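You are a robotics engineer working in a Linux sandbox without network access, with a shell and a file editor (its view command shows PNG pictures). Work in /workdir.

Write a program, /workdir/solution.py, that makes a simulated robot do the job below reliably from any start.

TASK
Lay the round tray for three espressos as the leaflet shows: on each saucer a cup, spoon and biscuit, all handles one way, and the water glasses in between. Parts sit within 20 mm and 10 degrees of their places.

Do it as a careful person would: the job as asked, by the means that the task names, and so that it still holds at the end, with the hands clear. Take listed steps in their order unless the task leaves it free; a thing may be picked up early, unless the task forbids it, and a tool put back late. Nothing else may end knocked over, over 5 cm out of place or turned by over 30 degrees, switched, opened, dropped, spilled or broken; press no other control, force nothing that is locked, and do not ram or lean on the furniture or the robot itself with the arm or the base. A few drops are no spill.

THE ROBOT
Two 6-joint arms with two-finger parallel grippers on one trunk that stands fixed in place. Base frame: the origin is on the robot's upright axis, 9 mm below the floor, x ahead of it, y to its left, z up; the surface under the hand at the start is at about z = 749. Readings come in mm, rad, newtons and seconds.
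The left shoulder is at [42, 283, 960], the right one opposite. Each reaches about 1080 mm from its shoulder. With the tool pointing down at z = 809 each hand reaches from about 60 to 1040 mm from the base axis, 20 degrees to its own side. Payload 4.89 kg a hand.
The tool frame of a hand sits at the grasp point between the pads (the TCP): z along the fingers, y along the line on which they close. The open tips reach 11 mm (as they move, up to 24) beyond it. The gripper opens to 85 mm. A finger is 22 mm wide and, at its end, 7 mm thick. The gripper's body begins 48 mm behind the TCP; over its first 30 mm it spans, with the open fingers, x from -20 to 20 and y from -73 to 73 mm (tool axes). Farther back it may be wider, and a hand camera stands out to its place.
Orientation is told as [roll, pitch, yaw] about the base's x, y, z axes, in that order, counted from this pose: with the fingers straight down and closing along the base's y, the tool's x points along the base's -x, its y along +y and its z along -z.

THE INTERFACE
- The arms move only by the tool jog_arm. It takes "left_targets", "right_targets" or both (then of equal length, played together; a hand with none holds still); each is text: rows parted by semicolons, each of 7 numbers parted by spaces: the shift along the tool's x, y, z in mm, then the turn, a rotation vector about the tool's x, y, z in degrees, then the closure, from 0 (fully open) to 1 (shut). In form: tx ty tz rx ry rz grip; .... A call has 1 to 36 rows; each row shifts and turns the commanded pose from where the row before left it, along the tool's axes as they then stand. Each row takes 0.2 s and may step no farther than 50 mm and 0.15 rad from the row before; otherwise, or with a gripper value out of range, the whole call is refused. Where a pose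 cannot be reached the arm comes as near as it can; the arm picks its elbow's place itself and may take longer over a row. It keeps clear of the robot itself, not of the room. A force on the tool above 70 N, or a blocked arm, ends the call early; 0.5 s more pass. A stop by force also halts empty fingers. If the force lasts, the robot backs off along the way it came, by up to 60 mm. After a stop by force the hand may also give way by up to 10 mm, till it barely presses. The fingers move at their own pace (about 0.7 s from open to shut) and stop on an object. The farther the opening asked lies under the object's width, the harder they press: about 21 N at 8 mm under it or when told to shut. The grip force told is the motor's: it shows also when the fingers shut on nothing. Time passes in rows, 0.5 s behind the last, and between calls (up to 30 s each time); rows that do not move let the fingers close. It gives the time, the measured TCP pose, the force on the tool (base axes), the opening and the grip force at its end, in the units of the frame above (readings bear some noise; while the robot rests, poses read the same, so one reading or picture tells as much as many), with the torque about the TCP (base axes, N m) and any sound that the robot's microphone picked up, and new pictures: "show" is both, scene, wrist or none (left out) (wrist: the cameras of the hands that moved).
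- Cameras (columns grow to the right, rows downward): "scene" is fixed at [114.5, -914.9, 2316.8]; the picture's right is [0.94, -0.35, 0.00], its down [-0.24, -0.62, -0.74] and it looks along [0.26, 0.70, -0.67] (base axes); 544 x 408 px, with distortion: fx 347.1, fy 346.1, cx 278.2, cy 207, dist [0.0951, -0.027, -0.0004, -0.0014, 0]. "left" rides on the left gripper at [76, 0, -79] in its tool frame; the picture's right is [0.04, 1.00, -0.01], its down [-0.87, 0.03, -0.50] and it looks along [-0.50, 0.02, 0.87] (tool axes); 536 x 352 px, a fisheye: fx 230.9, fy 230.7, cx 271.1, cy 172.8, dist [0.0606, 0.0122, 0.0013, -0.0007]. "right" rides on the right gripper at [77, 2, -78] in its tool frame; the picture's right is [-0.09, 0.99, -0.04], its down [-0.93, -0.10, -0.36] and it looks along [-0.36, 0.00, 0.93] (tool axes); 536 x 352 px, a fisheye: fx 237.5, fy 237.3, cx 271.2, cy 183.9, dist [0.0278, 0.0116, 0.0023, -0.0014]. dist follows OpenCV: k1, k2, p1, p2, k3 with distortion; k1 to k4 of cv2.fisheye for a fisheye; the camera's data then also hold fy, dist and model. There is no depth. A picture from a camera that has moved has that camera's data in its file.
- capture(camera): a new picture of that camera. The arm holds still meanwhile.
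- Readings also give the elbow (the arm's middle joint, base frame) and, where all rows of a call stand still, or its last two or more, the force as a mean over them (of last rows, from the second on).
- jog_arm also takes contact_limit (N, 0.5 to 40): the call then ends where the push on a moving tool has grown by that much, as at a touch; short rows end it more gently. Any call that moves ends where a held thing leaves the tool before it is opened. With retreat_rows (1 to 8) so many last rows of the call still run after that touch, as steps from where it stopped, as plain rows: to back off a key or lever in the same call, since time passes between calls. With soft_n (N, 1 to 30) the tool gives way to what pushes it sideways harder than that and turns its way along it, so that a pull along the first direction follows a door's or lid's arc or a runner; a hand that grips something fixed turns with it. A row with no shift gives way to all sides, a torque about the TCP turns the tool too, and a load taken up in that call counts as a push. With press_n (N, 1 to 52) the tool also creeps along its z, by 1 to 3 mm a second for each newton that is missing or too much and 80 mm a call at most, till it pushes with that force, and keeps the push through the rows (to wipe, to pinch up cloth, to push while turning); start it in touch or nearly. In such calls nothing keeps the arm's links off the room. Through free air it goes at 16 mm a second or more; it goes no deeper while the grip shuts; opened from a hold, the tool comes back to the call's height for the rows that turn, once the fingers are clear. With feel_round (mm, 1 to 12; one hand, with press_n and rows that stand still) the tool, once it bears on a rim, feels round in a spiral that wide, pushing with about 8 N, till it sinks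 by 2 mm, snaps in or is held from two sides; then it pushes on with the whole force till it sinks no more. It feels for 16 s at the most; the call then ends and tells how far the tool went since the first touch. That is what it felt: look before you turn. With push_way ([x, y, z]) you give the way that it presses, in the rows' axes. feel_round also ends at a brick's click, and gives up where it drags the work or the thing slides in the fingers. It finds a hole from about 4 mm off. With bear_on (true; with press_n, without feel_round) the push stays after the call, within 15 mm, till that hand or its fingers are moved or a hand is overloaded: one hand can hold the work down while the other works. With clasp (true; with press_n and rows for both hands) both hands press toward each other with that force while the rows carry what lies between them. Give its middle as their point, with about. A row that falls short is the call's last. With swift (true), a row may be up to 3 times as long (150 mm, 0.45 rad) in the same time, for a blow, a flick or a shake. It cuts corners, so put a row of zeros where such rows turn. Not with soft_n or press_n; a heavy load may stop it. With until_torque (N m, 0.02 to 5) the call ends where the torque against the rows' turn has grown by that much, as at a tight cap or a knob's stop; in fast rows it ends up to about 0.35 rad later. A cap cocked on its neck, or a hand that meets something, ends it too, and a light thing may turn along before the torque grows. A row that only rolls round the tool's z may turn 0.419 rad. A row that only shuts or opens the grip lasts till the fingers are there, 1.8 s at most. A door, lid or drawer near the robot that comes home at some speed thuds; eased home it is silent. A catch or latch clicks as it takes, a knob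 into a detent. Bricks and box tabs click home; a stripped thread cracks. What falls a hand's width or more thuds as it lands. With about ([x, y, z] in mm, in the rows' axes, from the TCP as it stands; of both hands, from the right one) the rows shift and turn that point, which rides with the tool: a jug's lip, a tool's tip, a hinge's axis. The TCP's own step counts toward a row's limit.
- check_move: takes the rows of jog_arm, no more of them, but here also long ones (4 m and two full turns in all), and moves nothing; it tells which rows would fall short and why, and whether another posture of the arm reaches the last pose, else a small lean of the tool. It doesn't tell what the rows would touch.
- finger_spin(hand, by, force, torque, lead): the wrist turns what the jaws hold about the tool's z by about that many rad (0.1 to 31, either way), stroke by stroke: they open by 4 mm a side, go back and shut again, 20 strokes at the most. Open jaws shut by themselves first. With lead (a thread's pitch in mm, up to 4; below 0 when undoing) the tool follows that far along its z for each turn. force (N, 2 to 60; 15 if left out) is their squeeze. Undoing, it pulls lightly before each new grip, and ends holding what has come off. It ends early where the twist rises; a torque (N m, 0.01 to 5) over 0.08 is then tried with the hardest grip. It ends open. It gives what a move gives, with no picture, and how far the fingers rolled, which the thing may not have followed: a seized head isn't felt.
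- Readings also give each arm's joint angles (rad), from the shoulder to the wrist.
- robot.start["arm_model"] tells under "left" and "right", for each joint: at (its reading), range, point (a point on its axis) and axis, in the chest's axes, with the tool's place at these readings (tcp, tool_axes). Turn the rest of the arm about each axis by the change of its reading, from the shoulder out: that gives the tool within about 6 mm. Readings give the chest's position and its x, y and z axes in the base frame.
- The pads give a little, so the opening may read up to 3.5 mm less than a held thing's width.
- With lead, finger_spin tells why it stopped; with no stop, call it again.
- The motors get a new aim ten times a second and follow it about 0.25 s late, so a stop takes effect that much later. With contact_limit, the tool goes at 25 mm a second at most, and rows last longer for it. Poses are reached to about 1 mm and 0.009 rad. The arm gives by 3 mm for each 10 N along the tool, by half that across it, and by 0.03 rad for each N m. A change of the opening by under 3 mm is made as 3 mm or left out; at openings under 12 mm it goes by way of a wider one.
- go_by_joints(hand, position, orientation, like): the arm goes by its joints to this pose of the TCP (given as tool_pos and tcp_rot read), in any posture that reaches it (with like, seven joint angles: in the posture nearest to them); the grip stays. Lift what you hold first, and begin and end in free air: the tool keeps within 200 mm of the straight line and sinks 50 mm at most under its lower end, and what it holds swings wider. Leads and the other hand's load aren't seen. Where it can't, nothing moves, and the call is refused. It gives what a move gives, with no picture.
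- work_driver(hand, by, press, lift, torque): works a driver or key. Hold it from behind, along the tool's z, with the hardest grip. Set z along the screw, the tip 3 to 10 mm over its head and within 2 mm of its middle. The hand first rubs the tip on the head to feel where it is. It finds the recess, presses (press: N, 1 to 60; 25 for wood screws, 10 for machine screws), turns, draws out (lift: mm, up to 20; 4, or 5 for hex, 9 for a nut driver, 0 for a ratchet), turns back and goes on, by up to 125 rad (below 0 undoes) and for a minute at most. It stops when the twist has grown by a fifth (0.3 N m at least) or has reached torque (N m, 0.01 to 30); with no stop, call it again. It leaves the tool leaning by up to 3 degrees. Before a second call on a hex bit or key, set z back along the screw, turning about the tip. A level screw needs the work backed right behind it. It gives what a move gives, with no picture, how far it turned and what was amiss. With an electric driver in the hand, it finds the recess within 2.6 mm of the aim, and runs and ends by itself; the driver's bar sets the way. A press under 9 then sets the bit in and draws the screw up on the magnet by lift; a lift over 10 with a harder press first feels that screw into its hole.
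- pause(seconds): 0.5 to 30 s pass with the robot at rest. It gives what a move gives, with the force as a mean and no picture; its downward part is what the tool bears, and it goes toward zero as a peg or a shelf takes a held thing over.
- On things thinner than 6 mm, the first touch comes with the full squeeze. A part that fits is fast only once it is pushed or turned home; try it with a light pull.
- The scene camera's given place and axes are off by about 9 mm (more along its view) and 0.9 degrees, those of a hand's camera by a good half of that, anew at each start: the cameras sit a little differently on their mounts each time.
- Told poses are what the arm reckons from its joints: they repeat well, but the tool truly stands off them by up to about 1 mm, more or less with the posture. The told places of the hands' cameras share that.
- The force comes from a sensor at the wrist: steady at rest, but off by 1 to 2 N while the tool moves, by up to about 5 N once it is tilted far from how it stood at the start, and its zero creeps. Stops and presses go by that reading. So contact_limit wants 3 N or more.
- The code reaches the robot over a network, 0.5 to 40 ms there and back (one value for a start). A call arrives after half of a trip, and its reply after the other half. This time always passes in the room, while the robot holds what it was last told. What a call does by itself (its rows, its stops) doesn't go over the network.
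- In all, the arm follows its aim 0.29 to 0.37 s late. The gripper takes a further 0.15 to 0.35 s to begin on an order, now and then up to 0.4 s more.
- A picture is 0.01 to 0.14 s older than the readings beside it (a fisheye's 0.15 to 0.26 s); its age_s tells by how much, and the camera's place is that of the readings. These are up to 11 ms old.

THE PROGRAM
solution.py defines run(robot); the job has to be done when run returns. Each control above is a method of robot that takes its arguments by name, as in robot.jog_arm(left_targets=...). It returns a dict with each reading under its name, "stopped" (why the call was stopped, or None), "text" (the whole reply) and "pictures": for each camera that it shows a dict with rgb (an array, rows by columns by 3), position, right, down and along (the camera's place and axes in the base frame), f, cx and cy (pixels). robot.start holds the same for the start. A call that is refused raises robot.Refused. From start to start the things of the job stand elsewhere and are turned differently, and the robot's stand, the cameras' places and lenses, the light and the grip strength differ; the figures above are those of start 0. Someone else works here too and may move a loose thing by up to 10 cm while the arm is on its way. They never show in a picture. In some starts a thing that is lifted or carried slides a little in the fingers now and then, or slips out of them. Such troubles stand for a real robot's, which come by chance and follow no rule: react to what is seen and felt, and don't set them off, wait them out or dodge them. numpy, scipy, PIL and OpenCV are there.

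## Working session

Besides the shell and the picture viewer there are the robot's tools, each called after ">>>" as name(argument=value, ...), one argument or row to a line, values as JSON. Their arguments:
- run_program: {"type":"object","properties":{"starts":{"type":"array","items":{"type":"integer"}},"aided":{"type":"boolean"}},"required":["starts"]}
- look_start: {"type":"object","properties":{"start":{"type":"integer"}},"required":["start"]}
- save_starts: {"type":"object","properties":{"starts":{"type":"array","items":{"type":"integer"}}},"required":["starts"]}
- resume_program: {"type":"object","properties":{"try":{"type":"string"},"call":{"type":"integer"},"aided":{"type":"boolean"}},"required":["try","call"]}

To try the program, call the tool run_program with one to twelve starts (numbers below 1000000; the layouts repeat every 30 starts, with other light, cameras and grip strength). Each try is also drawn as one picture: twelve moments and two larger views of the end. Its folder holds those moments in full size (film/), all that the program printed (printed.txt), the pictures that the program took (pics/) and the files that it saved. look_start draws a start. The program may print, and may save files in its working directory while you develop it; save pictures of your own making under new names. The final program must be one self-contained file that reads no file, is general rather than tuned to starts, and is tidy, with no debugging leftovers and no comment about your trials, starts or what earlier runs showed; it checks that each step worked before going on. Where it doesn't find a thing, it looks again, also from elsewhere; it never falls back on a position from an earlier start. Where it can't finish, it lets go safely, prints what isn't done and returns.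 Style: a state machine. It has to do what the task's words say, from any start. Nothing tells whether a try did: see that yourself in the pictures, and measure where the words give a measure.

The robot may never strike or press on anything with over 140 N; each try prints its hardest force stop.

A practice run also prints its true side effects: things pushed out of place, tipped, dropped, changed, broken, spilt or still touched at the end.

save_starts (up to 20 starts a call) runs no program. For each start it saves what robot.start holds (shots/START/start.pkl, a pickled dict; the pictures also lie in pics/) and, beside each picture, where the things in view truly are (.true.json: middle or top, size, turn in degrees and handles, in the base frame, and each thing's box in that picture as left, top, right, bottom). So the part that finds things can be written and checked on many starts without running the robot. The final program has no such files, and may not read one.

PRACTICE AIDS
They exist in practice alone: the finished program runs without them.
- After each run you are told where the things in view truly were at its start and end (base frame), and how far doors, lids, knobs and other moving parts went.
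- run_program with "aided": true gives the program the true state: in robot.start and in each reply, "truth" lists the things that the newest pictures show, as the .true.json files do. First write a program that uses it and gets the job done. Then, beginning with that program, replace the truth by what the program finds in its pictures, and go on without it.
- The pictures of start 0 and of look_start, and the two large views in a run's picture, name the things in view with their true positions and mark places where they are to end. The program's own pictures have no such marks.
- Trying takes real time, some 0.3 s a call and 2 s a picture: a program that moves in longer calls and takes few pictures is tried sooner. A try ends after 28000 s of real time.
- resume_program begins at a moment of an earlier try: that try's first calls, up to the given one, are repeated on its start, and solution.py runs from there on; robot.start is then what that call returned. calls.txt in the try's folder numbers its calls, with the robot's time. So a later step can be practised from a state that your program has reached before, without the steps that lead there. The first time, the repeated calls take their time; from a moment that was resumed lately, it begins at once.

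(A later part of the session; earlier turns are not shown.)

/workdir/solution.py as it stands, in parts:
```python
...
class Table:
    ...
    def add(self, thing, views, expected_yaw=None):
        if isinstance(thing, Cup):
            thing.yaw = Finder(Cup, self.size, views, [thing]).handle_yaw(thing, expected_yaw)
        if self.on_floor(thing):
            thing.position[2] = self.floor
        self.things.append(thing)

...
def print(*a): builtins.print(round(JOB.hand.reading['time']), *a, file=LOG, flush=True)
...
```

```bash
cd /workdir && cp -r src src_029; cat src/20_arm.py src/30_gripper.py src/40_view.py src/50_tray.py
```

```text
class Arm:
    """Closed-form kinematics of one arm with its elbow up, worked out as for the right one."""

    # How far the last joint may turn, and the sine of the tool's lean out of the arm's plane.
    ROLL_LIMIT, SIDE_LIMIT = 2.9, 0.87

    def __init__(self, model, chest):
        points = np.array(model["point"]) + chest
        self.base = points[0]
        self.mirror = np.array([1.0, -np.sign(self.base[1]), 1.0])
        across = np.array(model["axis"][1])
        offsets = (points - self.base) @ across
        flat = points - np.outer(offsets, across)
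        self.upper = length(flat[3] - flat[1])
        self.fore = length(flat[4] - flat[3])
        self.offset = abs(offsets[5])
        self.wrist = abs((points[6] - points[5]) @ model["axis"][5])
        self.tool = abs((model["tcp"] + chest - points[5]) @ model["axis"][6])

    def solve(self, position, axes):
        """For tool poses: reach to spare, the last joint's angle, the way out and the links' ends."""
        base = self.base * self.mirror
        x, z = axes[..., 0] * self.mirror, axes[..., 2] * self.mirror
        centre = position * self.mirror - self.tool * z
        away = centre - base
        pan = np.arctan2(away[..., 1], away[..., 0]) - np.arcsin(self.offset / length(away[..., :2]))
        out, across = heading(pan), heading(pan + np.pi / 2)
        link = unit(np.cross(z, across))
        knuckle = centre - self.wrist * link
        cuff = knuckle - self.offset * across
        span = length(cuff - base)
        lift = np.arccos(np.clip((self.upper ** 2 + span ** 2 - self.fore ** 2) / (2 * self.upper * span), -1, 1))
        rise = np.arcsin((cuff - base)[..., 2] / span) + lift
        elbow = base + self.upper * (out * np.cos(rise)[..., None] + UP * np.sin(rise)[..., None])
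        roll = np.arctan2(dot(x, np.cross(link, z)), -dot(x, link))
        joints = np.stack([elbow, cuff, knuckle, centre], -2) * self.mirror
        return self.upper + self.fore - span, roll, out * self.mirror, joints

    def reaches(self, position, axes, spare=4.0):
        slack, roll, out, _ = self.solve(position, axes)
        sideways = dot(axes[..., 2], np.cross(UP, out))
        return (slack >= spare) & (np.abs(roll) <= self.ROLL_LIMIT) & (np.abs(sideways) <= self.SIDE_LIMIT)

    def drawn_in(self, position, axes, spare=6.0):
        """The position, moved toward the shoulder as far as it takes to reach it."""
        for _ in range(6):
            slack, _, out, _ = self.solve(position, axes)
            position = position - out * np.maximum(spare - slack, 0)[..., None]
        return position

    def route(self, start, goal, level, count):
        """Poses from start to goal within the joints' ranges; with level, a load does not tilt."""
        share = np.linspace(0, 1, count)[:, None]
        leans, spins = [], []
        for _, axes in (start, goal):
            normal = np.cross(-UP, axes[:, 2])
            lean = normal * np.arccos(np.clip(-axes[2, 2], -1, 1)) / max(length(normal), 1e-9)
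            leans.append(lean)
            spins.append(rotvec_of(turn(-lean) @ axes @ TOOL_DOWN)[2])
        best = None
        for whole in (0, -2 * np.pi, 2 * np.pi):
            sweep = wrap(spins[1] - spins[0]) + whole
            swept = yawed(share[:, 0] * sweep)
            if level:
                lean = np.einsum("nij,nj->ni", swept, leans[0] + share * (yawed(-sweep) @ leans[1] - leans[0]))
            else:
                lean = leans[0] + share * (leans[1] - leans[0])
            axes = turn(lean) @ swept @ yawed(spins[0]) @ TOOL_DOWN
            positions = start[0] + share * (goal[0] - start[0])
            slack = self.solve(positions, axes)[0]
            positions = self.drawn_in(positions, axes, np.minimum(slack[0] + share[:, 0] * (slack[-1] - slack[0]), 20))
            jump = np.abs(np.diff(self.solve(positions, axes)[1])).max()
            if best is None or jump < best[0]:
                best = jump, positions, axes
        return best[1:]


def tip_depth(opening):
    """How far the finger tips stand out beyond the TCP."""
    return np.sqrt(57.5 ** 2 - (opening / 2 - 5.7) ** 2) - 33.4


def gripper_parts(opening):
    """Points on the surface of each convex part of the gripper, in the tool's frame."""
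    y, z = opening / 2, tip_depth(opening)
    crank_y, crank_z = 56 + 0.09 * opening, -64 - 0.28 * opening
    outlines = [
        (11, [(y, z), (y + 7.5, z), (y + 11.5, z - 14), (y + 15, z - 38), (y, z - 38)]),
        (14, [(y + 2, z - 38), (y + 15, z - 38), (y + 31, z - 46), (y + 31, z - 58), (y + 2, z - 50)]),
        (20, [(y + 3, z - 39), (y + 14, z - 42), (y + 14, z - 50), (20, -82), (8, -73)]),
        (14, [(y + 20, z - 48), (y + 31, z - 47), (crank_y + 7, crank_z + 7), (crank_y + 7, crank_z - 7), (30, -88)]),
        (38, [(0, -64), (38, -72), (42, -145), (0, -145)]),
    ]
    parts = []
    for half_width, corners in outlines:
        corners = np.array(corners)
        edge = np.concatenate([np.linspace(a, b, int(length(b - a) / (0.6 * half_width)) + 1, endpoint=False)
                               for a, b in zip(corners, np.roll(corners, -1, 0))])
        part = np.concatenate([np.insert(edge, 0, x, 1) for x in (-half_width, 0, half_width)])
        parts += [part, part * [1, -1, 1]]
    return parts


class View:
    """A picture of a hand's camera, with the geometry that ties it to the base frame."""

    WIDEST = np.radians(59)

    def __init__(self, picture, tool_position, tool_axes, opening, mount):
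        self.rgb = picture["rgb"].astype(np.float32)
        self.focal = np.array([picture["f"], picture["fy"]])
        self.middle = np.array([picture["cx"], picture["cy"]])
        self.bend = np.append(np.array(picture["dist"])[3::-1], 1.0)
        told_axes = np.stack([picture["right"], picture["down"], picture["along"]], 1)
        self.told = np.array(picture["position"], float), turn(rotvec_of(told_axes))
        self.remount(mount)
        hidden = np.zeros(self.rgb.shape[:2], np.uint8)
        for part in gripper_parts(opening):
            pixels = self.project(tool_position + part @ tool_axes.T)
            cv2.fillConvexPoly(hidden, cv2.convexHull(pixels.astype(np.int32)), 1)
        hidden = cv2.dilate(hidden, cv2.getStructuringElement(cv2.MORPH_ELLIPSE, (13, 13)))
        rows, columns = np.indices(hidden.shape)
        off_axis = length((np.stack([columns, rows], -1) - self.middle) / self.focal)
        in_lens = off_axis < self.WIDEST * np.polyval(self.bend, self.WIDEST ** 2)
        clear = (in_lens & (hidden == 0))[3:-3, 3:-3]
        self.clear = np.pad(clear, 3).astype(np.float32)

    def remount(self, mount):
        """Correct the told place by a shift and a turn, both in the camera's own axes."""
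        position, axes = self.told
        self.position = position + axes @ mount[:3]
        self.axes = axes @ turn(mount[3:])

    def project(self, points):
        local = (points - self.position) @ self.axes
        radius = np.hypot(local[..., 0], local[..., 1]) + 1e-9
        angle = np.minimum(np.arctan2(radius, local[..., 2]), 1.5)
        scale = angle * np.polyval(self.bend, angle ** 2) / radius
        return local[..., :2] * scale[..., None] * self.focal + self.middle

    def cast(self, pixels, height):
        """Where the rays through these pixels meet a level plane."""
        flat = (pixels - self.middle) / self.focal
        radius = angle = length(flat) + 1e-9
        for _ in range(10):
            angle = radius / np.polyval(self.bend, angle ** 2)
        rays = np.column_stack([flat * (np.sin(angle) / radius)[:, None], np.cos(angle)]) @ self.axes.T
        return self.position + rays * ((height - self.position[2]) / rays[:, 2])[:, None]

    def sample(self, points):
        """The colours at a grid of points, and which of them are in plain sight."""
        pixels = self.project(points).astype(np.float32)
        colours = cv2.remap(self.rgb, pixels, None, cv2.INTER_CUBIC, borderMode=cv2.BORDER_REPLICATE)
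        return np.maximum(colours, 0), cv2.remap(self.clear, pixels, None, cv2.INTER_NEAREST)


def level_grid(centre, half_x, half_y, step):
    """Points on a level plane; rows go along x and columns along y."""
    xs, ys = (step * np.arange(-int(half / step), int(half / step) + 1) for half in (half_x, half_y))
    return centre + np.stack(np.meshgrid(xs, ys, [0.0], indexing="ij"), -1)[:, :, 0]


def slopes(image, blur=1.0):
    """An image's change per pixel along its rows' and its columns' index."""
    image = cv2.GaussianBlur(image, (0, 0), blur)
    return cv2.Sobel(image, -1, 0, 1, scale=0.125), cv2.Sobel(image, -1, 1, 0, scale=0.125)
# Views of the tray's rim: distance, lean forward and inward, the wrist's roll, and a glance aside.
RIM_VIEWS = [(330, 0.1, 0, 2.6, 0), (320, 0.1, 0.26, 1.3, -0.35), (320, 0.1, -0.17, 1.3, 0.35),
             (460, 0.1, 0, 0, 0), (300, 0.35, 0, -1.4, 0), (210, 0, -0.17, -1.4, 0)]


def dark_disc(view, around):
    """The middle and the radius of the large dark disc near a point, or None."""
    step = 4.0
    grid = level_grid(around, 400, 600, step)
    colours, clear = view.sample(grid)
    along_x, along_y = slopes(np.log(colours.mean(-1) + 10))
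    weight = clear / (np.hypot(along_x, along_y) + 0.03)
    best, found = 0.4, None
    for radius in np.arange(0.82, 1.19, 0.015) * TRAY_RADIUS:
        offsets = level_grid(np.zeros(3), radius + 10, radius + 10, step)
        ring = np.exp(-0.5 * ((length(offsets) - radius) / (0.6 * step)) ** 2)
        ring = (offsets * (ring / ring.sum() / radius)[..., None]).astype(np.float32)
        score = sum(cv2.filter2D(slope * weight, -1, ring[..., axis], borderType=cv2.BORDER_CONSTANT)
                    for axis, slope in enumerate((along_x, along_y)))
        if score.max() > best:
            best, found = score.max(), (grid.reshape(-1, 3)[score.argmax()], radius)
    return found


def robust_fit(misfit, values, expected, spread, noise):
    """Values that make the misfit small, sparing outliers and keeping near those expected."""
    for _ in range(8):
        errors = misfit(values)
        change = np.stack([misfit(values + step) - errors for step in 1e-3 * np.diag(spread)], 1) / 1e-3
        scale = max(noise, 1.5 * np.median(np.abs(errors)))
        weighted = change.T / (scale ** 2 + errors ** 2)
        values = values - spread * np.linalg.solve(weighted @ change + np.eye(len(values)),
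                                                   weighted @ errors + (values - expected) / spread)
    return values, np.abs(misfit(values))


def rim_pixels(view, centre, radius, window):
    """Pixels on the tray's outline, where the camera looks out over its rim."""
    spokes = heading(np.linspace(0, 2 * np.pi, 120, endpoint=False))
    radii = radius + np.arange(-window - 4, window + 4, 0.25)
    colours, clear = view.sample(centre + spokes[:, None] * radii[:, None])
    rise = np.gradient(cv2.GaussianBlur(colours.mean(-1), (25, 1), 4), axis=1)[:, 16:-16]
    best, strength = rise.argmax(1), rise.max(1)
    points = centre + spokes * radii[best + 16, None]
    good = clear.all(1) & (best > 0) & (best < rise.shape[1] - 1) & (dot(points - view.position, spokes) > 0)
    if good.any():
        good &= strength > 0.45 * np.percentile(strength[good], 75)
    return view.project(points)[good]


def calibrate(views, centre, radius, height_spread):
    """Fit the camera's mount and the tray's rim to views of the rim from several sides."""
    values = expected = np.concatenate([np.zeros(6), centre, [radius, 0.0]])
    spread = np.array([4, 4, 10, 0.008, 0.008, 0.008, 30, 30, height_spread, 20, 0.15])

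    def misfit(values):
        errors = []
        for view, pixels in zip(views, edges):
            view.remount(values[:6])
            points = view.cast(pixels, values[8])
            pixel_size = length(points - view.position) / view.focal[0]
            errors.append((length(points - values[6:9]) - values[9]) / pixel_size - values[10])
        return np.concatenate(errors)

    for window in (30, 10, 5):
        edges = [rim_pixels(view, values[6:9], values[9], window) for view in views]
        if sum(len(pixels) > 30 for pixels in edges) < len(views) - 1:
            raise Trouble("the tray's rim is not in sight")
        values, errors = robust_fit(misfit, values, expected, spread, 0.3)
    if np.median(errors) > 1.0:
        raise Trouble("the views of the tray disagree")
    return values[:6], values[6:9], values[9]


def table_heading(views, tray_foot):
    """The angle from the base's x to the table's depth, from the table's front edge."""
    step = 2.0
    grid = level_grid(tray_foot - [220, 0, 0], 300, 420, step)
    angles = np.radians(np.arange(-40, 40, 0.2))
    total = np.zeros(len(angles))
    for view in views:
        colours, clear = view.sample(grid)
        along_x, along_y = slopes(np.log(colours.mean(-1) + 10))
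        size = np.hypot(along_x, along_y)
        edge = (clear > 0) & (size > 0.015)
        points, ways = (grid - tray_foot)[edge], np.arctan2(along_y, along_x)[edge]
        weights = np.sqrt(size[edge])
        for index, angle in enumerate(angles):
            depth = -points @ heading(angle)
            fits = (np.abs(wrap(ways - angle)) < 0.15) & (depth > 0.5 * TRAY_RADIUS)
            lines = np.bincount((depth[fits] / step).astype(int), weights[fits], minlength=3)
            total[index] += np.convolve(lines, [1, 2, 1]).max()
    return angles[total.argmax()]
```

```bash
cd /workdir && cat > build.sh <<'E'
#!/bin/bash
cd /workdir; python - src/[0-9]*.py "$@" <<'P'
import sys
open('solution.py','w').write("\n\n\n".join(open(f).read().strip("\n") for f in sys.argv[1:])+"\n")
P
python -m py_compile solution.py
E
./build.sh; wc solution.py; python - <<'E'
import ast,re
s=open('/workdir/solution.py').read(); t=ast.parse(s)
names=set()
for n in ast.walk(t):
    if isinstance(n,(ast.FunctionDef,ast.ClassDef)): names.add(n.name)
    if isinstance(n,ast.Name) and isinstance(n.ctx,ast.Store): names.add(n.id)
    if isinstance(n,ast.Attribute) and isinstance(n.ctx,ast.Store): names.add(n.attr)
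print('used once:',[n for n in names if len(re.findall(r'\b'+n+r'\b',s))<2]); print('\n\n\n\n' in s, re.findall(r'open\(|pickle|truth',s))
E
```

```text
 1446  8650 71727 solution.py
used once: []
False []
```

>>> run_program(
  starts=[225,226,227,228,229,230,231,232,233,234,235,236],
)

```text
start 225: the program ran to its end; ended at 1251 s after 601 calls; force stops 0; side effects: none; picture: runs/030_start225/film.png
truly, at the start (base frame, mm): round bar tray middle [775.0, 171.0, 744.0], turned -77.0 degrees; small saucer middle [601.0, 567.0, 750.0], turned -179.0 degrees; demitasse cup middle [965.0, 9.0, 768.0], turned 20.0 degrees; demitasse spoon middle [744.0, -119.0, 756.0], turned 132.0 degrees; wrapped ginger biscuit middle [781.0, -227.0, 757.0], turned 15.0 degrees; small water glass middle [869.0, -19.0, 778.0], turned -100.0 degrees; small saucer middle [677.0, 462.0, 750.0], turned 159.0 degrees; demitasse cup middle [997.0, -72.0, 768.0], turned 68.0 degrees; demitasse spoon middle [791.0, -117.0, 754.0], turned 132.0 degrees; wrapped ginger biscuit middle [838.0, -208.0, 757.0], turned 109.0 degrees; small water glass middle [916.0, -125.0, 778.0], turned -151.0 degrees; small saucer middle [754.0, 575.0, 750.0], turned -88.0 degrees; demitasse cup middle [1035.0, -159.0, 768.0], turned 8.0 degrees; demitasse spoon middle [828.0, -91.0, 756.0], turned 148.0 degrees; wrapped ginger biscuit middle [894.0, -188.0, 757.0], turned 18.0 degrees; small water glass middle [819.0, 447.0, 776.0], turned 91.0 degrees
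truly, at the end (base frame, mm): round bar tray middle [775.0, 171.0, 744.0], turned -77.0 degrees; small saucer middle [722.0, 238.0, 745.0], turned 151.0 degrees; demitasse cup middle [861.0, 175.0, 773.0], turned -84.0 degrees; demitasse spoon middle [894.0, 184.0, 756.0], turned 102.0 degrees; wrapped ginger biscuit middle [681.0, 230.0, 754.0], turned -81.0 degrees; small water glass middle [847.0, 83.0, 772.0], turned -85.0 degrees; small saucer middle [860.0, 185.0, 745.0], turned 143.0 degrees; demitasse cup middle [745.0, 81.0, 773.0], turned -79.0 degrees; demitasse spoon middle [780.0, 88.0, 757.0], turned 99.0 degrees; wrapped ginger biscuit middle [821.0, 179.0, 754.0], turned 98.0 degrees; small water glass middle [662.0, 153.0, 772.0], turned -119.0 degrees; small saucer middle [744.0, 91.0, 745.0], turned -88.0 degrees; demitasse cup middle [724.0, 227.0, 773.0], turned -80.0 degrees; demitasse spoon middle [757.0, 240.0, 757.0], turned 99.0 degrees; wrapped ginger biscuit middle [704.0, 82.0, 754.0], turned -83.0 degrees; small water glass middle [816.0, 277.0, 772.0], turned 77.0 degrees
carry: the right hand did not arrive: stopped in row 16 (right hand): the held thing left the tool; the commanded pose is now the measured one
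carry: the right hand did not arrive: stopped in row 12 (right hand): the held thing left the tool; the commanded pose is now the measured one
reach: the hand met something on its way to the biscuit
carry: the left hand did not arrive: stopped in row 5 (left hand): the held thing left the tool; the commanded pose is now the measured one

start 226: the program ran to its end; ended at 991 s after 487 calls; force stops 0; side effects: none; picture: runs/030_start226/film.png
truly, at the start (base frame, mm): round bar tray middle [752.0, 97.0, 746.0], turned -104.0 degrees; small saucer middle [683.0, 511.0, 752.0], turned 139.0 degrees; demitasse cup middle [1004.0, -156.0, 770.0], turned -38.0 degrees; demitasse spoon middle [734.0, -229.0, 757.0], turned 98.0 degrees; wrapped ginger biscuit middle [753.0, -338.0, 758.0], turned 94.0 degrees; small water glass middle [905.0, -175.0, 780.0], turned 84.0 degrees; small saucer middle [814.0, 385.0, 752.0], turned -162.0 degrees; demitasse cup middle [1035.0, -244.0, 770.0], turned 37.0 degrees; demitasse spoon middle [790.0, -222.0, 757.0], turned 94.0 degrees; wrapped ginger biscuit middle [815.0, -334.0, 758.0], turned -174.0 degrees; small water glass middle [905.0, -246.0, 780.0], turned 81.0 degrees; small saucer middle [896.0, 505.0, 752.0], turned 93.0 degrees; demitasse cup middle [1013.0, -332.0, 770.0], turned 164.0 degrees; demitasse spoon middle [836.0, -219.0, 757.0], turned 94.0 degrees; wrapped ginger biscuit middle [876.0, -329.0, 758.0], turned 94.0 degrees; small water glass middle [921.0, 394.0, 779.0], turned 162.0 degrees
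truly, at the end (base frame, mm): round bar tray middle [752.0, 97.0, 746.0], turned -104.0 degrees; small saucer middle [838.0, 101.0, 747.0], turned 117.0 degrees; demitasse cup middle [703.0, 158.0, 775.0], turned -89.0 degrees; demitasse spoon middle [874.0, 100.0, 759.0], turned 93.0 degrees; wrapped ginger biscuit middle [661.0, 167.0, 756.0], turned 94.0 degrees; small water glass middle [815.0, 0.0, 774.0], turned 62.0 degrees; small saucer middle [703.0, 169.0, 747.0], turned -138.0 degrees; demitasse cup middle [711.0, 9.0, 775.0], turned -89.0 degrees; demitasse spoon middle [740.0, 170.0, 759.0], turned 91.0 degrees; wrapped ginger biscuit middle [670.0, 16.0, 756.0], turned -87.0 degrees; small water glass middle [637.0, 90.0, 774.0], turned 110.0 degrees; small saucer middle [711.0, 19.0, 747.0], turned 92.0 degrees; demitasse cup middle [840.0, 92.0, 775.0], turned -86.0 degrees; demitasse spoon middle [748.0, 17.0, 759.0], turned 93.0 degrees; wrapped ginger biscuit middle [797.0, 98.0, 756.0], turned 93.0 degrees; small water glass middle [803.0, 200.0, 774.0], turned 148.0 degrees

start 227: the program ran to its end; ended at 1092 s after 553 calls; force stops 0; side effects: none; picture: runs/030_start227/film.png
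truly, at the start (base frame, mm): round bar tray middle [805.0, 2.0, 751.0], turned -89.0 degrees; small saucer middle [672.0, 411.0, 757.0], turned -65.0 degrees; demitasse cup middle [1023.0, -258.0, 777.0], turned -28.0 degrees; demitasse spoon middle [764.0, -315.0, 760.0], turned 90.0 degrees; wrapped ginger biscuit middle [771.0, -423.0, 762.0], turned 90.0 degrees; small water glass middle [938.0, -244.0, 787.0], turned -40.0 degrees; small saucer middle [765.0, 296.0, 757.0], turned 120.0 degrees; demitasse cup middle [1032.0, -335.0, 777.0], turned -24.0 degrees; demitasse spoon middle [794.0, -298.0, 761.0], turned 85.0 degrees; wrapped ginger biscuit middle [825.0, -423.0, 762.0], turned 90.0 degrees; small water glass middle [907.0, -355.0, 787.0], turned -75.0 degrees; small saucer middle [905.0, 400.0, 757.0], turned 16.0 degrees; demitasse cup middle [1005.0, -429.0, 777.0], turned -109.0 degrees; demitasse spoon middle [851.0, -301.0, 761.0], turned 90.0 degrees; wrapped ginger biscuit middle [880.0, -423.0, 762.0], turned 90.0 degrees; small water glass middle [906.0, 288.0, 787.0], turned -111.0 degrees
truly, at the end (base frame, mm): round bar tray middle [805.0, 2.0, 751.0], turned -89.0 degrees; small saucer middle [904.0, 6.0, 752.0], turned -94.0 degrees; demitasse cup middle [752.0, 74.0, 783.0], turned -90.0 degrees; demitasse spoon middle [802.0, -92.0, 765.0], turned 91.0 degrees; wrapped ginger biscuit middle [706.0, 82.0, 762.0], turned 93.0 degrees; small water glass middle [675.0, -4.0, 782.0], turned -17.0 degrees; small saucer middle [752.0, 85.0, 752.0], turned 122.0 degrees; demitasse cup middle [763.0, -100.0, 783.0], turned -90.0 degrees; demitasse spoon middle [947.0, 4.0, 766.0], turned 91.0 degrees; wrapped ginger biscuit middle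 [859.0, 4.0, 762.0], turned 93.0 degrees; small water glass middle [874.0, -107.0, 782.0], turned -53.0 degrees; small saucer middle [762.0, -89.0, 752.0], turned 23.0 degrees; demitasse cup middle [904.0, -5.0, 783.0], turned -89.0 degrees; demitasse spoon middle [793.0, 82.0, 765.0], turned 90.0 degrees; wrapped ginger biscuit middle [718.0, -92.0, 761.0], turned 96.0 degrees; small water glass middle [864.0, 116.0, 782.0], turned -126.0 degrees
carry: the right hand did not arrive: stopped in row 6 (right hand): the held thing left the tool; the commanded pose is now the measured one

start 228: the program ran to its end; ended at 951 s after 459 calls; force stops 0; side effects: none; picture: runs/030_start228/film.png
truly, at the start (base frame, mm): round bar tray middle [814.0, -155.0, 761.0], turned -85.0 degrees; small saucer middle [821.0, 285.0, 767.0], turned -3.0 degrees; demitasse cup middle [968.0, -483.0, 787.0], turned -65.0 degrees; demitasse spoon middle [692.0, -467.0, 770.0], turned 76.0 degrees; wrapped ginger biscuit middle [668.0, -561.0, 772.0], turned 65.0 degrees; small water glass middle [867.0, -450.0, 797.0], turned 69.0 degrees; small saucer middle [902.0, 98.0, 767.0], turned 87.0 degrees; demitasse cup middle [933.0, -543.0, 787.0], turned -13.0 degrees; demitasse spoon middle [743.0, -461.0, 772.0], turned 91.0 degrees; wrapped ginger biscuit middle [727.0, -567.0, 772.0], turned 85.0 degrees; small water glass middle [821.0, -512.0, 797.0], turned 87.0 degrees; small saucer middle [1011.0, 211.0, 767.0], turned -118.0 degrees; demitasse cup middle [896.0, -618.0, 787.0], turned -54.0 degrees; demitasse spoon middle [784.0, -462.0, 770.0], turned 75.0 degrees; wrapped ginger biscuit middle [787.0, -576.0, 772.0], turned -82.0 degrees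; small water glass middle [1024.0, 86.0, 797.0], turned 112.0 degrees
truly, at the end (base frame, mm): round bar tray middle [814.0, -155.0, 761.0], turned -85.0 degrees; small saucer middle [909.0, -181.0, 762.0], turned -18.0 degrees; demitasse cup middle [742.0, -235.0, 793.0], turned -105.0 degrees; demitasse spoon middle [826.0, -74.0, 776.0], turned 74.0 degrees; wrapped ginger biscuit middle [865.0, -171.0, 772.0], turned 76.0 degrees; small water glass middle [903.0, -64.0, 792.0], turned 84.0 degrees; small saucer middle [786.0, -61.0, 762.0], turned 118.0 degrees; demitasse cup middle [783.0, -74.0, 793.0], turned -105.0 degrees; demitasse spoon middle [949.0, -194.0, 776.0], turned 74.0 degrees; wrapped ginger biscuit middle [742.0, -50.0, 772.0], turned 74.0 degrees; small water glass middle [849.0, -280.0, 792.0], turned 103.0 degrees; small saucer middle [744.0, -225.0, 762.0], turned -111.0 degrees; demitasse cup middle [906.0, -193.0, 793.0], turned -104.0 degrees; demitasse spoon middle [785.0, -239.0, 776.0], turned 74.0 degrees; wrapped ginger biscuit middle [700.0, -215.0, 772.0], turned -106.0 degrees; small water glass middle [687.0, -124.0, 792.0], turned 104.0 degrees

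start 229: the program ran to its end; ended at 980 s after 479 calls; force stops 0; side effects: none; picture: runs/030_start229/film.png
truly, at the start (base frame, mm): round bar tray middle [772.0, 148.0, 748.0], turned -73.0 degrees; small saucer middle [599.0, 546.0, 754.0], turned 14.0 degrees; demitasse cup middle [961.0, -36.0, 772.0], turned -25.0 degrees; demitasse spoon middle [724.0, -179.0, 756.0], turned 122.0 degrees; wrapped ginger biscuit middle [785.0, -282.0, 757.0], turned -66.0 degrees; small water glass middle [848.0, -70.0, 783.0], turned -180.0 degrees; small saucer middle [709.0, 417.0, 754.0], turned 103.0 degrees; demitasse cup middle [993.0, -113.0, 772.0], turned 6.0 degrees; demitasse spoon middle [774.0, -159.0, 756.0], turned 114.0 degrees; wrapped ginger biscuit middle [835.0, -259.0, 757.0], turned -66.0 degrees; small water glass middle [882.0, -151.0, 783.0], turned 140.0 degrees; small saucer middle [834.0, 521.0, 754.0], turned -83.0 degrees; demitasse cup middle [1020.0, -191.0, 772.0], turned -119.0 degrees; demitasse spoon middle [820.0, -157.0, 754.0], turned 120.0 degrees; wrapped ginger biscuit middle [884.0, -237.0, 757.0], turned -66.0 degrees; small water glass middle [834.0, 410.0, 783.0], turned 145.0 degrees
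truly, at the end (base frame, mm): round bar tray middle [772.0, 148.0, 747.0], turned -73.0 degrees; small saucer middle [868.0, 160.0, 749.0], turned -16.0 degrees; demitasse cup middle [870.0, 148.0, 780.0], turned -84.0 degrees; demitasse spoon middle [906.0, 161.0, 762.0], turned 95.0 degrees; wrapped ginger biscuit middle [669.0, 221.0, 759.0], turned -82.0 degrees; small water glass middle [848.0, 45.0, 779.0], turned -142.0 degrees; small saucer middle [714.0, 226.0, 749.0], turned 109.0 degrees; demitasse cup middle [736.0, 45.0, 780.0], turned -84.0 degrees; demitasse spoon middle [754.0, 228.0, 762.0], turned 97.0 degrees; wrapped ginger biscuit middle [821.0, 155.0, 759.0], turned -84.0 degrees; small water glass middle [644.0, 132.0, 779.0], turned 168.0 degrees; small saucer middle [736.0, 56.0, 749.0], turned -76.0 degrees; demitasse cup middle [716.0, 217.0, 780.0], turned -83.0 degrees; demitasse spoon middle [777.0, 57.0, 762.0], turned 95.0 degrees; wrapped ginger biscuit middle [689.0, 52.0, 759.0], turned -85.0 degrees; small water glass middle [822.0, 266.0, 779.0], turned 137.0 degrees

start 230: the program ran to its end; ended at 899 s after 441 calls; force stops 0; side effects: none; picture: runs/030_start230/film.png
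truly, at the start (base frame, mm): round bar tray middle [793.0, 91.0, 754.0], turned -90.0 degrees; small saucer middle [606.0, 446.0, 759.0], turned -47.0 degrees; demitasse cup middle [1051.0, -125.0, 779.0], turned -30.0 degrees; demitasse spoon middle [785.0, -204.0, 764.0], turned 100.0 degrees; wrapped ginger biscuit middle [810.0, -331.0, 764.0], turned 97.0 degrees; small water glass middle [932.0, -133.0, 789.0], turned 151.0 degrees; small saucer middle [748.0, 358.0, 759.0], turned 148.0 degrees; demitasse cup middle [1036.0, -248.0, 779.0], turned -166.0 degrees; demitasse spoon middle [837.0, -200.0, 764.0], turned 87.0 degrees; wrapped ginger biscuit middle [866.0, -325.0, 764.0], turned 97.0 degrees; small water glass middle [944.0, -222.0, 789.0], turned -139.0 degrees; small saucer middle [791.0, 509.0, 759.0], turned 71.0 degrees; demitasse cup middle [1045.0, -324.0, 779.0], turned 159.0 degrees; demitasse spoon middle [878.0, -195.0, 764.0], turned 97.0 degrees; wrapped ginger biscuit middle [921.0, -319.0, 764.0], turned -170.0 degrees; small water glass middle [846.0, 413.0, 789.0], turned -134.0 degrees
truly, at the end (base frame, mm): round bar tray middle [793.0, 91.0, 754.0], turned -90.0 degrees; small saucer middle [890.0, 109.0, 755.0], turned -63.0 degrees; demitasse cup middle [765.0, -12.0, 785.0], turned -79.0 degrees; demitasse spoon middle [928.0, 112.0, 768.0], turned 102.0 degrees; wrapped ginger biscuit middle [687.0, 156.0, 765.0], turned 100.0 degrees; small water glass middle [669.0, 68.0, 784.0], turned 166.0 degrees; small saucer middle [732.0, 164.0, 755.0], turned 164.0 degrees; demitasse cup middle [892.0, 97.0, 785.0], turned -82.0 degrees; demitasse spoon middle [771.0, 169.0, 768.0], turned 99.0 degrees; wrapped ginger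 biscuit middle [847.0, 100.0, 765.0], turned 101.0 degrees; small water glass middle [875.0, -5.0, 784.0], turned -125.0 degrees; small saucer middle [762.0, -1.0, 755.0], turned 71.0 degrees; demitasse cup middle [734.0, 153.0, 785.0], turned -80.0 degrees; demitasse spoon middle [803.0, 4.0, 768.0], turned 100.0 degrees; wrapped ginger biscuit middle [717.0, -10.0, 765.0], turned 100.0 degrees; small water glass middle [836.0, 210.0, 784.0], turned -148.0 degrees

start 231: the program ran to its end; ended at 1119 s after 546 calls; force stops 0; side effects: none; picture: runs/030_start231/film.png
truly, at the start (base frame, mm): round bar tray middle [797.0, -7.0, 746.0], turned -97.0 degrees; small saucer middle [722.0, 392.0, 753.0], turned -86.0 degrees; demitasse cup middle [975.0, -247.0, 772.0], turned 167.0 degrees; demitasse spoon middle [729.0, -300.0, 756.0], turned 91.0 degrees; wrapped ginger biscuit middle [732.0, -427.0, 757.0], turned 91.0 degrees; small water glass middle [886.0, -258.0, 783.0], turned -111.0 degrees; small saucer middle [841.0, 263.0, 753.0], turned -29.0 degrees; demitasse cup middle [997.0, -347.0, 772.0], turned -33.0 degrees; demitasse spoon middle [771.0, -299.0, 756.0], turned 91.0 degrees; wrapped ginger biscuit middle [789.0, -426.0, 757.0], turned -178.0 degrees; small water glass middle [875.0, -333.0, 783.0], turned 36.0 degrees; small saucer middle [947.0, 400.0, 753.0], turned -136.0 degrees; demitasse cup middle [969.0, -432.0, 772.0], turned 35.0 degrees; demitasse spoon middle [814.0, -298.0, 756.0], turned 91.0 degrees; wrapped ginger biscuit middle [847.0, -424.0, 757.0], turned 91.0 degrees; small water glass middle [965.0, 221.0, 783.0], turned -77.0 degrees
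truly, at the end (base frame, mm): round bar tray middle [797.0, -7.0, 746.0], turned -97.0 degrees; small saucer middle [896.0, -18.0, 747.0], turned -116.0 degrees; demitasse cup middle [895.0, -29.0, 779.0], turned -96.0 degrees; demitasse spoon middle [940.0, -28.0, 761.0], turned 81.0 degrees; wrapped ginger biscuit middle [850.0, -12.0, 757.0], turned 82.0 degrees; small water glass middle [847.0, -129.0, 778.0], turned -142.0 degrees; small saucer middle [760.0, 84.0, 747.0], turned -6.0 degrees; demitasse cup middle [737.0, -99.0, 779.0], turned -94.0 degrees; demitasse spoon middle [800.0, 76.0, 761.0], turned 81.0 degrees; wrapped ginger biscuit middle [689.0, -81.0, 758.0], turned -99.0 degrees; small water glass middle [665.0, 11.0, 778.0], turned 58.0 degrees; small saucer middle [737.0, -87.0, 747.0], turned -135.0 degrees; demitasse cup middle [760.0, 74.0, 779.0], turned -95.0 degrees; demitasse spoon middle [776.0, -99.0, 760.0], turned 87.0 degrees; wrapped ginger biscuit middle [714.0, 90.0, 757.0], turned 84.0 degrees; small water glass middle [878.0, 100.0, 778.0], turned -85.0 degrees
truly, parts that move: brown pizza box front wall turns from 90 (shut) to 0 (open) degrees: -0 at the start, -0 to -0 on the way, -0 at the end

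start 232: the program ran to its end; ended at 2426 s after 1124 calls; force stops 0; side effects: none; picture: runs/030_start232/film.png
truly, at the start (base frame, mm): round bar tray middle [815.0, 102.0, 751.0], turned -84.0 degrees; small saucer middle [669.0, 491.0, 757.0], turned -21.0 degrees; demitasse cup middle [1016.0, -146.0, 775.0], turned -132.0 degrees; demitasse spoon middle [781.0, -182.0, 762.0], turned 89.0 degrees; wrapped ginger biscuit middle [779.0, -294.0, 762.0], turned -91.0 degrees; small water glass middle [931.0, -134.0, 785.0], turned -30.0 degrees; small saucer middle [782.0, 377.0, 757.0], turned -135.0 degrees; demitasse cup middle [1013.0, -225.0, 775.0], turned -50.0 degrees; demitasse spoon middle [821.0, -183.0, 762.0], turned 89.0 degrees; wrapped ginger biscuit middle [833.0, -295.0, 762.0], turned -91.0 degrees; small water glass middle [917.0, -222.0, 785.0], turned -156.0 degrees; small saucer middle [876.0, 504.0, 757.0], turned -172.0 degrees; demitasse cup middle [1011.0, -308.0, 775.0], turned 20.0 degrees; demitasse spoon middle [853.0, -200.0, 760.0], turned 79.0 degrees; wrapped ginger biscuit middle [887.0, -296.0, 762.0], turned -91.0 degrees; small water glass middle [884.0, 365.0, 785.0], turned 54.0 degrees
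truly, at the end (base frame, mm): round bar tray middle [815.0, 102.0, 751.0], turned -84.0 degrees; small saucer middle [908.0, 114.0, 752.0], turned -44.0 degrees; demitasse cup middle [910.0, 104.0, 781.0], turned -83.0 degrees; demitasse spoon middle [946.0, 114.0, 764.0], turned 94.0 degrees; small water glass middle [695.0, 92.0, 780.0], turned -18.0 degrees; small saucer middle [765.0, 178.0, 752.0], turned -130.0 degrees; demitasse cup middle [777.0, 7.0, 781.0], turned -84.0 degrees; demitasse spoon middle [803.0, 178.0, 765.0], turned 94.0 degrees; wrapped ginger biscuit middle [734.0, 16.0, 761.0], turned 91.0 degrees; small water glass middle [882.0, 3.0, 780.0], turned -92.0 degrees; small saucer middle [777.0, 18.0, 752.0], turned -172.0 degrees; demitasse cup middle [765.0, 167.0, 781.0], turned -85.0 degrees; demitasse spoon middle [811.0, 17.0, 764.0], turned 86.0 degrees; wrapped ginger biscuit middle [864.0, 111.0, 761.0], turned -86.0 degrees; small water glass middle [867.0, 210.0, 780.0], turned 40.0 degrees
carry: the right hand did not arrive: stopped in row 8 (right hand): the held thing left the tool; the commanded pose is now the measured one
reach: the hand met something on its way to the biscuit
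reach: the hand met something on its way to the biscuit
reach: the hand met something on its way to the biscuit
grasp: the fingers did not get the biscuit
grasp: the fingers did not get the biscuit
carry: the left hand did not arrive: stopped in row 10 (left hand): the held thing left the tool; the commanded pose is now the measured one
grasp: the fingers did not get the biscuit
grasp: the fingers did not get the biscuit
grasp: the fingers did not get the biscuit
grasp: the fingers did not get the biscuit
grasp: the fingers did not get the biscuit
grasp: the fingers did not get the biscuit

start 233: the program ran to its end; ended at 1079 s after 541 calls; force stops 0; side effects: none; picture: runs/030_start233/film.png
truly, at the start (base frame, mm): round bar tray middle [786.0, 97.0, 761.0], turned -60.0 degrees; small saucer middle [603.0, 449.0, 766.0], turned 12.0 degrees; demitasse cup middle [1042.0, -114.0, 785.0], turned -33.0 degrees; demitasse spoon middle [778.0, -199.0, 769.0], turned 97.0 degrees; wrapped ginger biscuit middle [802.0, -321.0, 770.0], turned -82.0 degrees; small water glass middle [921.0, -134.0, 795.0], turned -23.0 degrees; small saucer middle [714.0, 358.0, 766.0], turned -21.0 degrees; demitasse cup middle [1054.0, -213.0, 785.0], turned -47.0 degrees; demitasse spoon middle [823.0, -220.0, 766.0], turned 88.0 degrees; wrapped ginger biscuit middle [860.0, -312.0, 770.0], turned 121.0 degrees; small water glass middle [939.0, -236.0, 795.0], turned 75.0 degrees; small saucer middle [796.0, 483.0, 766.0], turned 12.0 degrees; demitasse cup middle [1038.0, -281.0, 785.0], turned 117.0 degrees; demitasse spoon middle [864.0, -213.0, 766.0], turned 94.0 degrees; wrapped ginger biscuit middle [929.0, -310.0, 770.0], turned 128.0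 degrees; small water glass middle [844.0, 389.0, 796.0], turned -174.0 degrees
truly, at the end (base frame, mm): round bar tray middle [786.0, 97.0, 761.0], turned -60.0 degrees; small saucer middle [881.0, 116.0, 762.0], turned -3.0 degrees; demitasse cup middle [758.0, -4.0, 792.0], turned -77.0 degrees; demitasse spoon middle [922.0, 121.0, 775.0], turned 99.0 degrees; wrapped ginger biscuit middle [837.0, 107.0, 772.0], turned -77.0 degrees; small water glass middle [868.0, 2.0, 791.0], turned -7.0 degrees; small saucer middle [723.0, 170.0, 762.0], turned -14.0 degrees; demitasse cup middle [727.0, 160.0, 792.0], turned -75.0 degrees; demitasse spoon middle [764.0, 171.0, 775.0], turned 101.0 degrees; wrapped ginger biscuit middle [679.0, 161.0, 772.0], turned 101.0 degrees; small water glass middle [662.0, 72.0, 791.0], turned 107.0 degrees; small saucer middle [756.0, 6.0, 762.0], turned 20.0 degrees; demitasse cup middle [886.0, 104.0, 792.0], turned -78.0 degrees; demitasse spoon middle [796.0, 12.0, 775.0], turned 99.0 degrees; wrapped ginger biscuit middle [711.0, -2.0, 772.0], turned 102.0 degrees; small water glass middle [825.0, 215.0, 791.0], turned 172.0 degrees
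carry: the right hand did not arrive: stopped in row 5 (right hand): the held thing left the tool; the commanded pose is now the measured one

start 234: the program ran to its end; ended at 1060 s after 519 calls; force stops 0; side effects: none; picture: runs/030_start234/film.png
truly, at the start (base frame, mm): round bar tray middle [815.0, 37.0, 756.0], turned -98.0 degrees; small saucer middle [703.0, 421.0, 763.0], turned 135.0 degrees; demitasse cup middle [963.0, -225.0, 781.0], turned 63.0 degrees; demitasse spoon middle [708.0, -281.0, 768.0], turned 86.0 degrees; wrapped ginger biscuit middle [711.0, -401.0, 768.0], turned 92.0 degrees; small water glass middle [858.0, -229.0, 792.0], turned -115.0 degrees; small saucer middle [824.0, 304.0, 763.0], turned 59.0 degrees; demitasse cup middle [998.0, -323.0, 781.0], turned -51.0 degrees; demitasse spoon middle [754.0, -279.0, 768.0], turned 92.0 degrees; wrapped ginger biscuit middle [786.0, -399.0, 768.0], turned 91.0 degrees; small water glass middle [868.0, -328.0, 792.0], turned -79.0 degrees; small saucer middle [912.0, 431.0, 763.0], turned 163.0 degrees; demitasse cup middle [969.0, -386.0, 781.0], turned 171.0 degrees; demitasse spoon middle [801.0, -278.0, 768.0], turned 92.0 degrees; wrapped ginger biscuit middle [837.0, -397.0, 768.0], turned 92.0 degrees; small water glass middle [943.0, 324.0, 792.0], turned -30.0 degrees
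truly, at the end (base frame, mm): round bar tray middle [815.0, 37.0, 756.0], turned -98.0 degrees; small saucer middle [908.0, 32.0, 758.0], turned 109.0 degrees; demitasse cup middle [768.0, -50.0, 787.0], turned -97.0 degrees; demitasse spoon middle [947.0, 26.0, 771.0], turned 85.0 degrees; wrapped ginger biscuit middle [734.0, 128.0, 767.0], turned 89.0 degrees; small water glass middle [692.0, 41.0, 786.0], turned -93.0 degrees; small saucer middle [776.0, 126.0, 758.0], turned 72.0 degrees; demitasse cup middle [909.0, 20.0, 787.0], turned -91.0 degrees; demitasse spoon middle [815.0, 122.0, 770.0], turned 87.0 degrees; wrapped ginger biscuit middle [864.0, 34.0, 767.0], turned 88.0 degrees; small water glass middle [872.0, -73.0, 786.0], turned -63.0 degrees; small saucer middle [766.0, -42.0, 758.0], turned 164.0 degrees; demitasse cup middle [777.0, 120.0, 787.0], turned -92.0 degrees; demitasse spoon middle [805.0, -48.0, 770.0], turned 87.0 degrees; wrapped ginger biscuit middle [722.0, -40.0, 767.0], turned 90.0 degrees; small water glass middle [880.0, 140.0, 786.0], turned -37.0 degrees
carry: the left hand did not arrive: stopped in row 8 (left hand): the held thing left the tool; the commanded pose is now the measured one

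start 235: the program ran to its end; ended at 955 s after 485 calls; force stops 0; side effects: none; picture: runs/030_start235/film.png
truly, at the start (base frame, mm): round bar tray middle [802.0, -22.0, 746.0], turned -84.0 degrees; small saucer middle [755.0, 412.0, 752.0], turned 78.0 degrees; demitasse cup middle [977.0, -290.0, 772.0], turned -63.0 degrees; demitasse spoon middle [710.0, -327.0, 757.0], turned 88.0 degrees; wrapped ginger biscuit middle [706.0, -439.0, 758.0], turned -92.0 degrees; small water glass middle [863.0, -284.0, 783.0], turned -49.0 degrees; small saucer middle [846.0, 259.0, 752.0], turned -111.0 degrees; demitasse cup middle [965.0, -381.0, 772.0], turned -42.0 degrees; demitasse spoon middle [750.0, -321.0, 756.0], turned 86.0 degrees; wrapped ginger biscuit middle [760.0, -451.0, 758.0], turned -101.0 degrees; small water glass middle [848.0, -358.0, 783.0], turned -82.0 degrees; small saucer middle [946.0, 363.0, 752.0], turned 74.0 degrees; demitasse cup middle [979.0, -477.0, 772.0], turned -53.0 degrees; demitasse spoon middle [801.0, -331.0, 757.0], turned 88.0 degrees; wrapped ginger biscuit middle [828.0, -444.0, 758.0], turned -92.0 degrees; small water glass middle [970.0, 247.0, 782.0], turned 124.0 degrees
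truly, at the end (base frame, mm): round bar tray middle [802.0, -22.0, 746.0], turned -84.0 degrees; small saucer middle [762.0, 69.0, 748.0], turned 57.0 degrees; demitasse cup middle [744.0, -113.0, 779.0], turned -97.0 degrees; demitasse spoon middle [942.0, -37.0, 761.0], turned 83.0 degrees; small water glass middle [857.0, -139.0, 778.0], turned -78.0 degrees; small saucer middle [745.0, -103.0, 748.0], turned -104.0 degrees; demitasse cup middle [761.0, 58.0, 779.0], turned -97.0 degrees; demitasse spoon middle [804.0, 64.0, 761.0], turned 83.0 degrees; wrapped ginger biscuit middle [855.0, -27.0, 757.0], turned -97.0 degrees; small water glass middle [673.0, -10.0, 778.0], turned -53.0 degrees; small saucer middle [900.0, -31.0, 748.0], turned 58.0 degrees; demitasse cup middle [900.0, -42.0, 779.0], turned -97.0 degrees; demitasse spoon middle [786.0, -112.0, 761.0], turned 83.0 degrees; wrapped ginger biscuit middle [701.0, -99.0, 757.0], turned -97.0 degrees; small water glass middle [876.0, 84.0, 778.0], turned 111.0 degrees

start 236: the program ran to its end; ended at 1035 s after 501 calls; force stops 0; side effects: none; picture: runs/030_start236/film.png
truly, at the start (base frame, mm): round bar tray middle [825.0, 69.0, 748.0], turned -74.0 degrees; small saucer middle [658.0, 430.0, 754.0], turned 108.0 degrees; demitasse cup middle [1037.0, -174.0, 772.0], turned -42.0 degrees; demitasse spoon middle [790.0, -247.0, 757.0], turned 90.0 degrees; wrapped ginger biscuit middle [788.0, -356.0, 758.0], turned 93.0 degrees; small water glass middle [928.0, -195.0, 782.0], turned -175.0 degrees; small saucer middle [759.0, 327.0, 754.0], turned 31.0 degrees; demitasse cup middle [1046.0, -272.0, 772.0], turned -52.0 degrees; demitasse spoon middle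 [824.0, -240.0, 757.0], turned 93.0 degrees; wrapped ginger biscuit middle [846.0, -353.0, 758.0], turned 93.0 degrees; small water glass middle [924.0, -271.0, 782.0], turned 99.0 degrees; small saucer middle [824.0, 482.0, 754.0], turned 32.0 degrees; demitasse cup middle [1061.0, -360.0, 772.0], turned -47.0 degrees; demitasse spoon middle [867.0, -237.0, 757.0], turned 93.0 degrees; wrapped ginger biscuit middle [904.0, -349.0, 758.0], turned 93.0 degrees; small water glass middle [867.0, 353.0, 782.0], turned -53.0 degrees
truly, at the end (base frame, mm): round bar tray middle [825.0, 69.0, 748.0], turned -74.0 degrees; small saucer middle [916.0, 80.0, 749.0], turned 86.0 degrees; demitasse cup middle [788.0, -23.0, 778.0], turned -83.0 degrees; demitasse spoon middle [809.0, 147.0, 762.0], turned 93.0 degrees; wrapped ginger biscuit middle [728.0, 141.0, 758.0], turned 98.0 degrees; small water glass middle [705.0, 58.0, 777.0], turned -151.0 degrees; small saucer middle [770.0, 145.0, 749.0], turned 41.0 degrees; demitasse cup middle [770.0, 135.0, 778.0], turned -87.0 degrees; demitasse spoon middle [956.0, 81.0, 762.0], turned 95.0 degrees; wrapped ginger biscuit middle [873.0, 74.0, 759.0], turned 96.0 degrees; small water glass middle [894.0, -29.0, 777.0], turned 83.0 degrees; small saucer middle [787.0, -13.0, 749.0], turned 39.0 degrees; demitasse cup middle [917.0, 69.0, 778.0], turned -87.0 degrees; demitasse spoon middle [827.0, -16.0, 761.0], turned 99.0 degrees; wrapped ginger biscuit middle [744.0, -16.0, 759.0], turned 96.0 degrees; small water glass middle [875.0, 180.0, 777.0], turned -69.0 degrees
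```

```bash
cd /workdir; cp solution.py solution_030.py; ls runs/030_start232/pics | tail -4; ls runs/030_start232; python - <<'E'
import glob,cv2,numpy as np
rows=[]
for s in (232,235):
    fs=sorted(glob.glob(f'/workdir/runs/030_start{s}/pics/*.png'),key=lambda f:int(f.split('/')[-1].split('_')[0])); print(len(fs),fs[-1])
    rows.append(np.hstack([cv2.imread(f) for f in (fs[-6],fs[-5])]))
cv2.imwrite('/workdir/v/a.png',np.vstack(rows))
E
```

```text
987_left.json
987_left.png
989_left.json
989_left.png
calls.txt
film
film.png
pics
printed.txt
solution.py
401 /workdir/runs/030_start232/pics/1189_right.png
160 /workdir/runs/030_start235/pics/533_right.png
```

View /workdir/v/a.png

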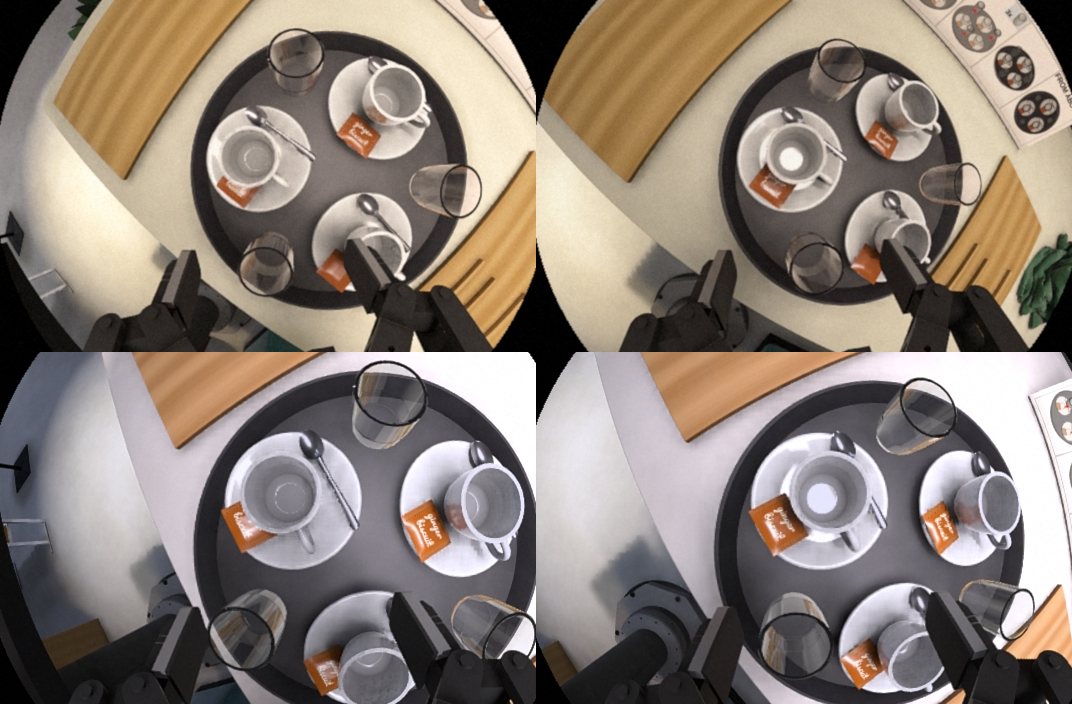

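```bash
cd /workdir && head -c 700 runs/030_start232/calls.txt; echo; ls runs/030_start232/pics | sort -n | head -8; cat runs/030_start232/pics/987_left.json | tr -d ' \n' | head -c 600; echo; cat mont.py
```

```text
1 3.7 s jog_arm
2 6.3 s jog_arm
3 6.3 s capture
4 11.8 s jog_arm
5 11.8 s capture
6 14.7 s jog_arm
7 14.7 s capture
8 17.4 s jog_arm
9 17.4 s capture
10 21.1 s jog_arm
11 21.2 s capture
12 24.9 s jog_arm
13 24.9 s capture
14 26.8 s jog_arm
15 26.8 s capture
16 31.5 s jog_arm
17 34.6 s jog_arm
18 36.5 s jog_arm
19 41.5 s jog_arm
20 46.8 s jog_arm
21 46.8 s capture
22 50.1 s jog_arm
23 50.1 s capture
24 52.5 s jog_arm
25 52.5 s capture
26 56.4 s jog_arm
27 56.4 s capture
28 60.1 s jog_arm
29 60.1 s capture
30 62.0 s jog_arm
31 62.1 s capture
32 71.7 s jog_arm
33 75.5 s jog_arm
34 75.6 s capture
35 77.5 s jog_arm
36 77.5 s capture
37 79.6 s jog_arm
38 79.6 s capture
39 88.7 s jog_arm
40 88.7 s 
000_left.json
000_left.png
000_right.json
000_right.png
000_scene.json
000_scene.png
004_left.json
004_left.png
{"position":[789.8,218.6,1003.5],"right":[0.9622,-0.2614,-0.0765],"down":[-0.2322,-0.9339,0.2717],"along":[-0.1424,-0.2436,-0.9593],"f":248.8,"cx":268.3,"cy":182.5,"fy":248.6,"dist":[0.0066,0.0032,-0.002,0.0001],"model":"fisheye","age_s":0.188}
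import cv2, sys, numpy as np
def mont(files, out, cols=2, scale=1.0):
    ims=[cv2.imread(f) if isinstance(f,str) else f for f in files]
    ims=[cv2.resize(i,None,fx=scale,fy=scale,interpolation=cv2.INTER_CUBIC if scale>1 else cv2.INTER_AREA) for i in ims]
    h=max(i.shape[0] for i in ims); w=max(i.shape[1] for i in ims)
    rows=(len(ims)+cols-1)//cols
    M=np.zeros((rows*h,cols*w,3),np.uint8)
    for k,i in enumerate(ims):
        if i.ndim==2: i=cv2.cvtColor(i,cv2.COLOR_GRAY2BGR)
        M[k//cols*h:k//cols*h+i.shape[0],k%cols*w:k%cols*w+i.shape[1]]=i
    cv2.imwrite(out,M)
if __name__=='__main__':
    mont(sys.argv[4:],sys.argv[1],int(sys.argv[2]),float(sys.argv[3]))
```

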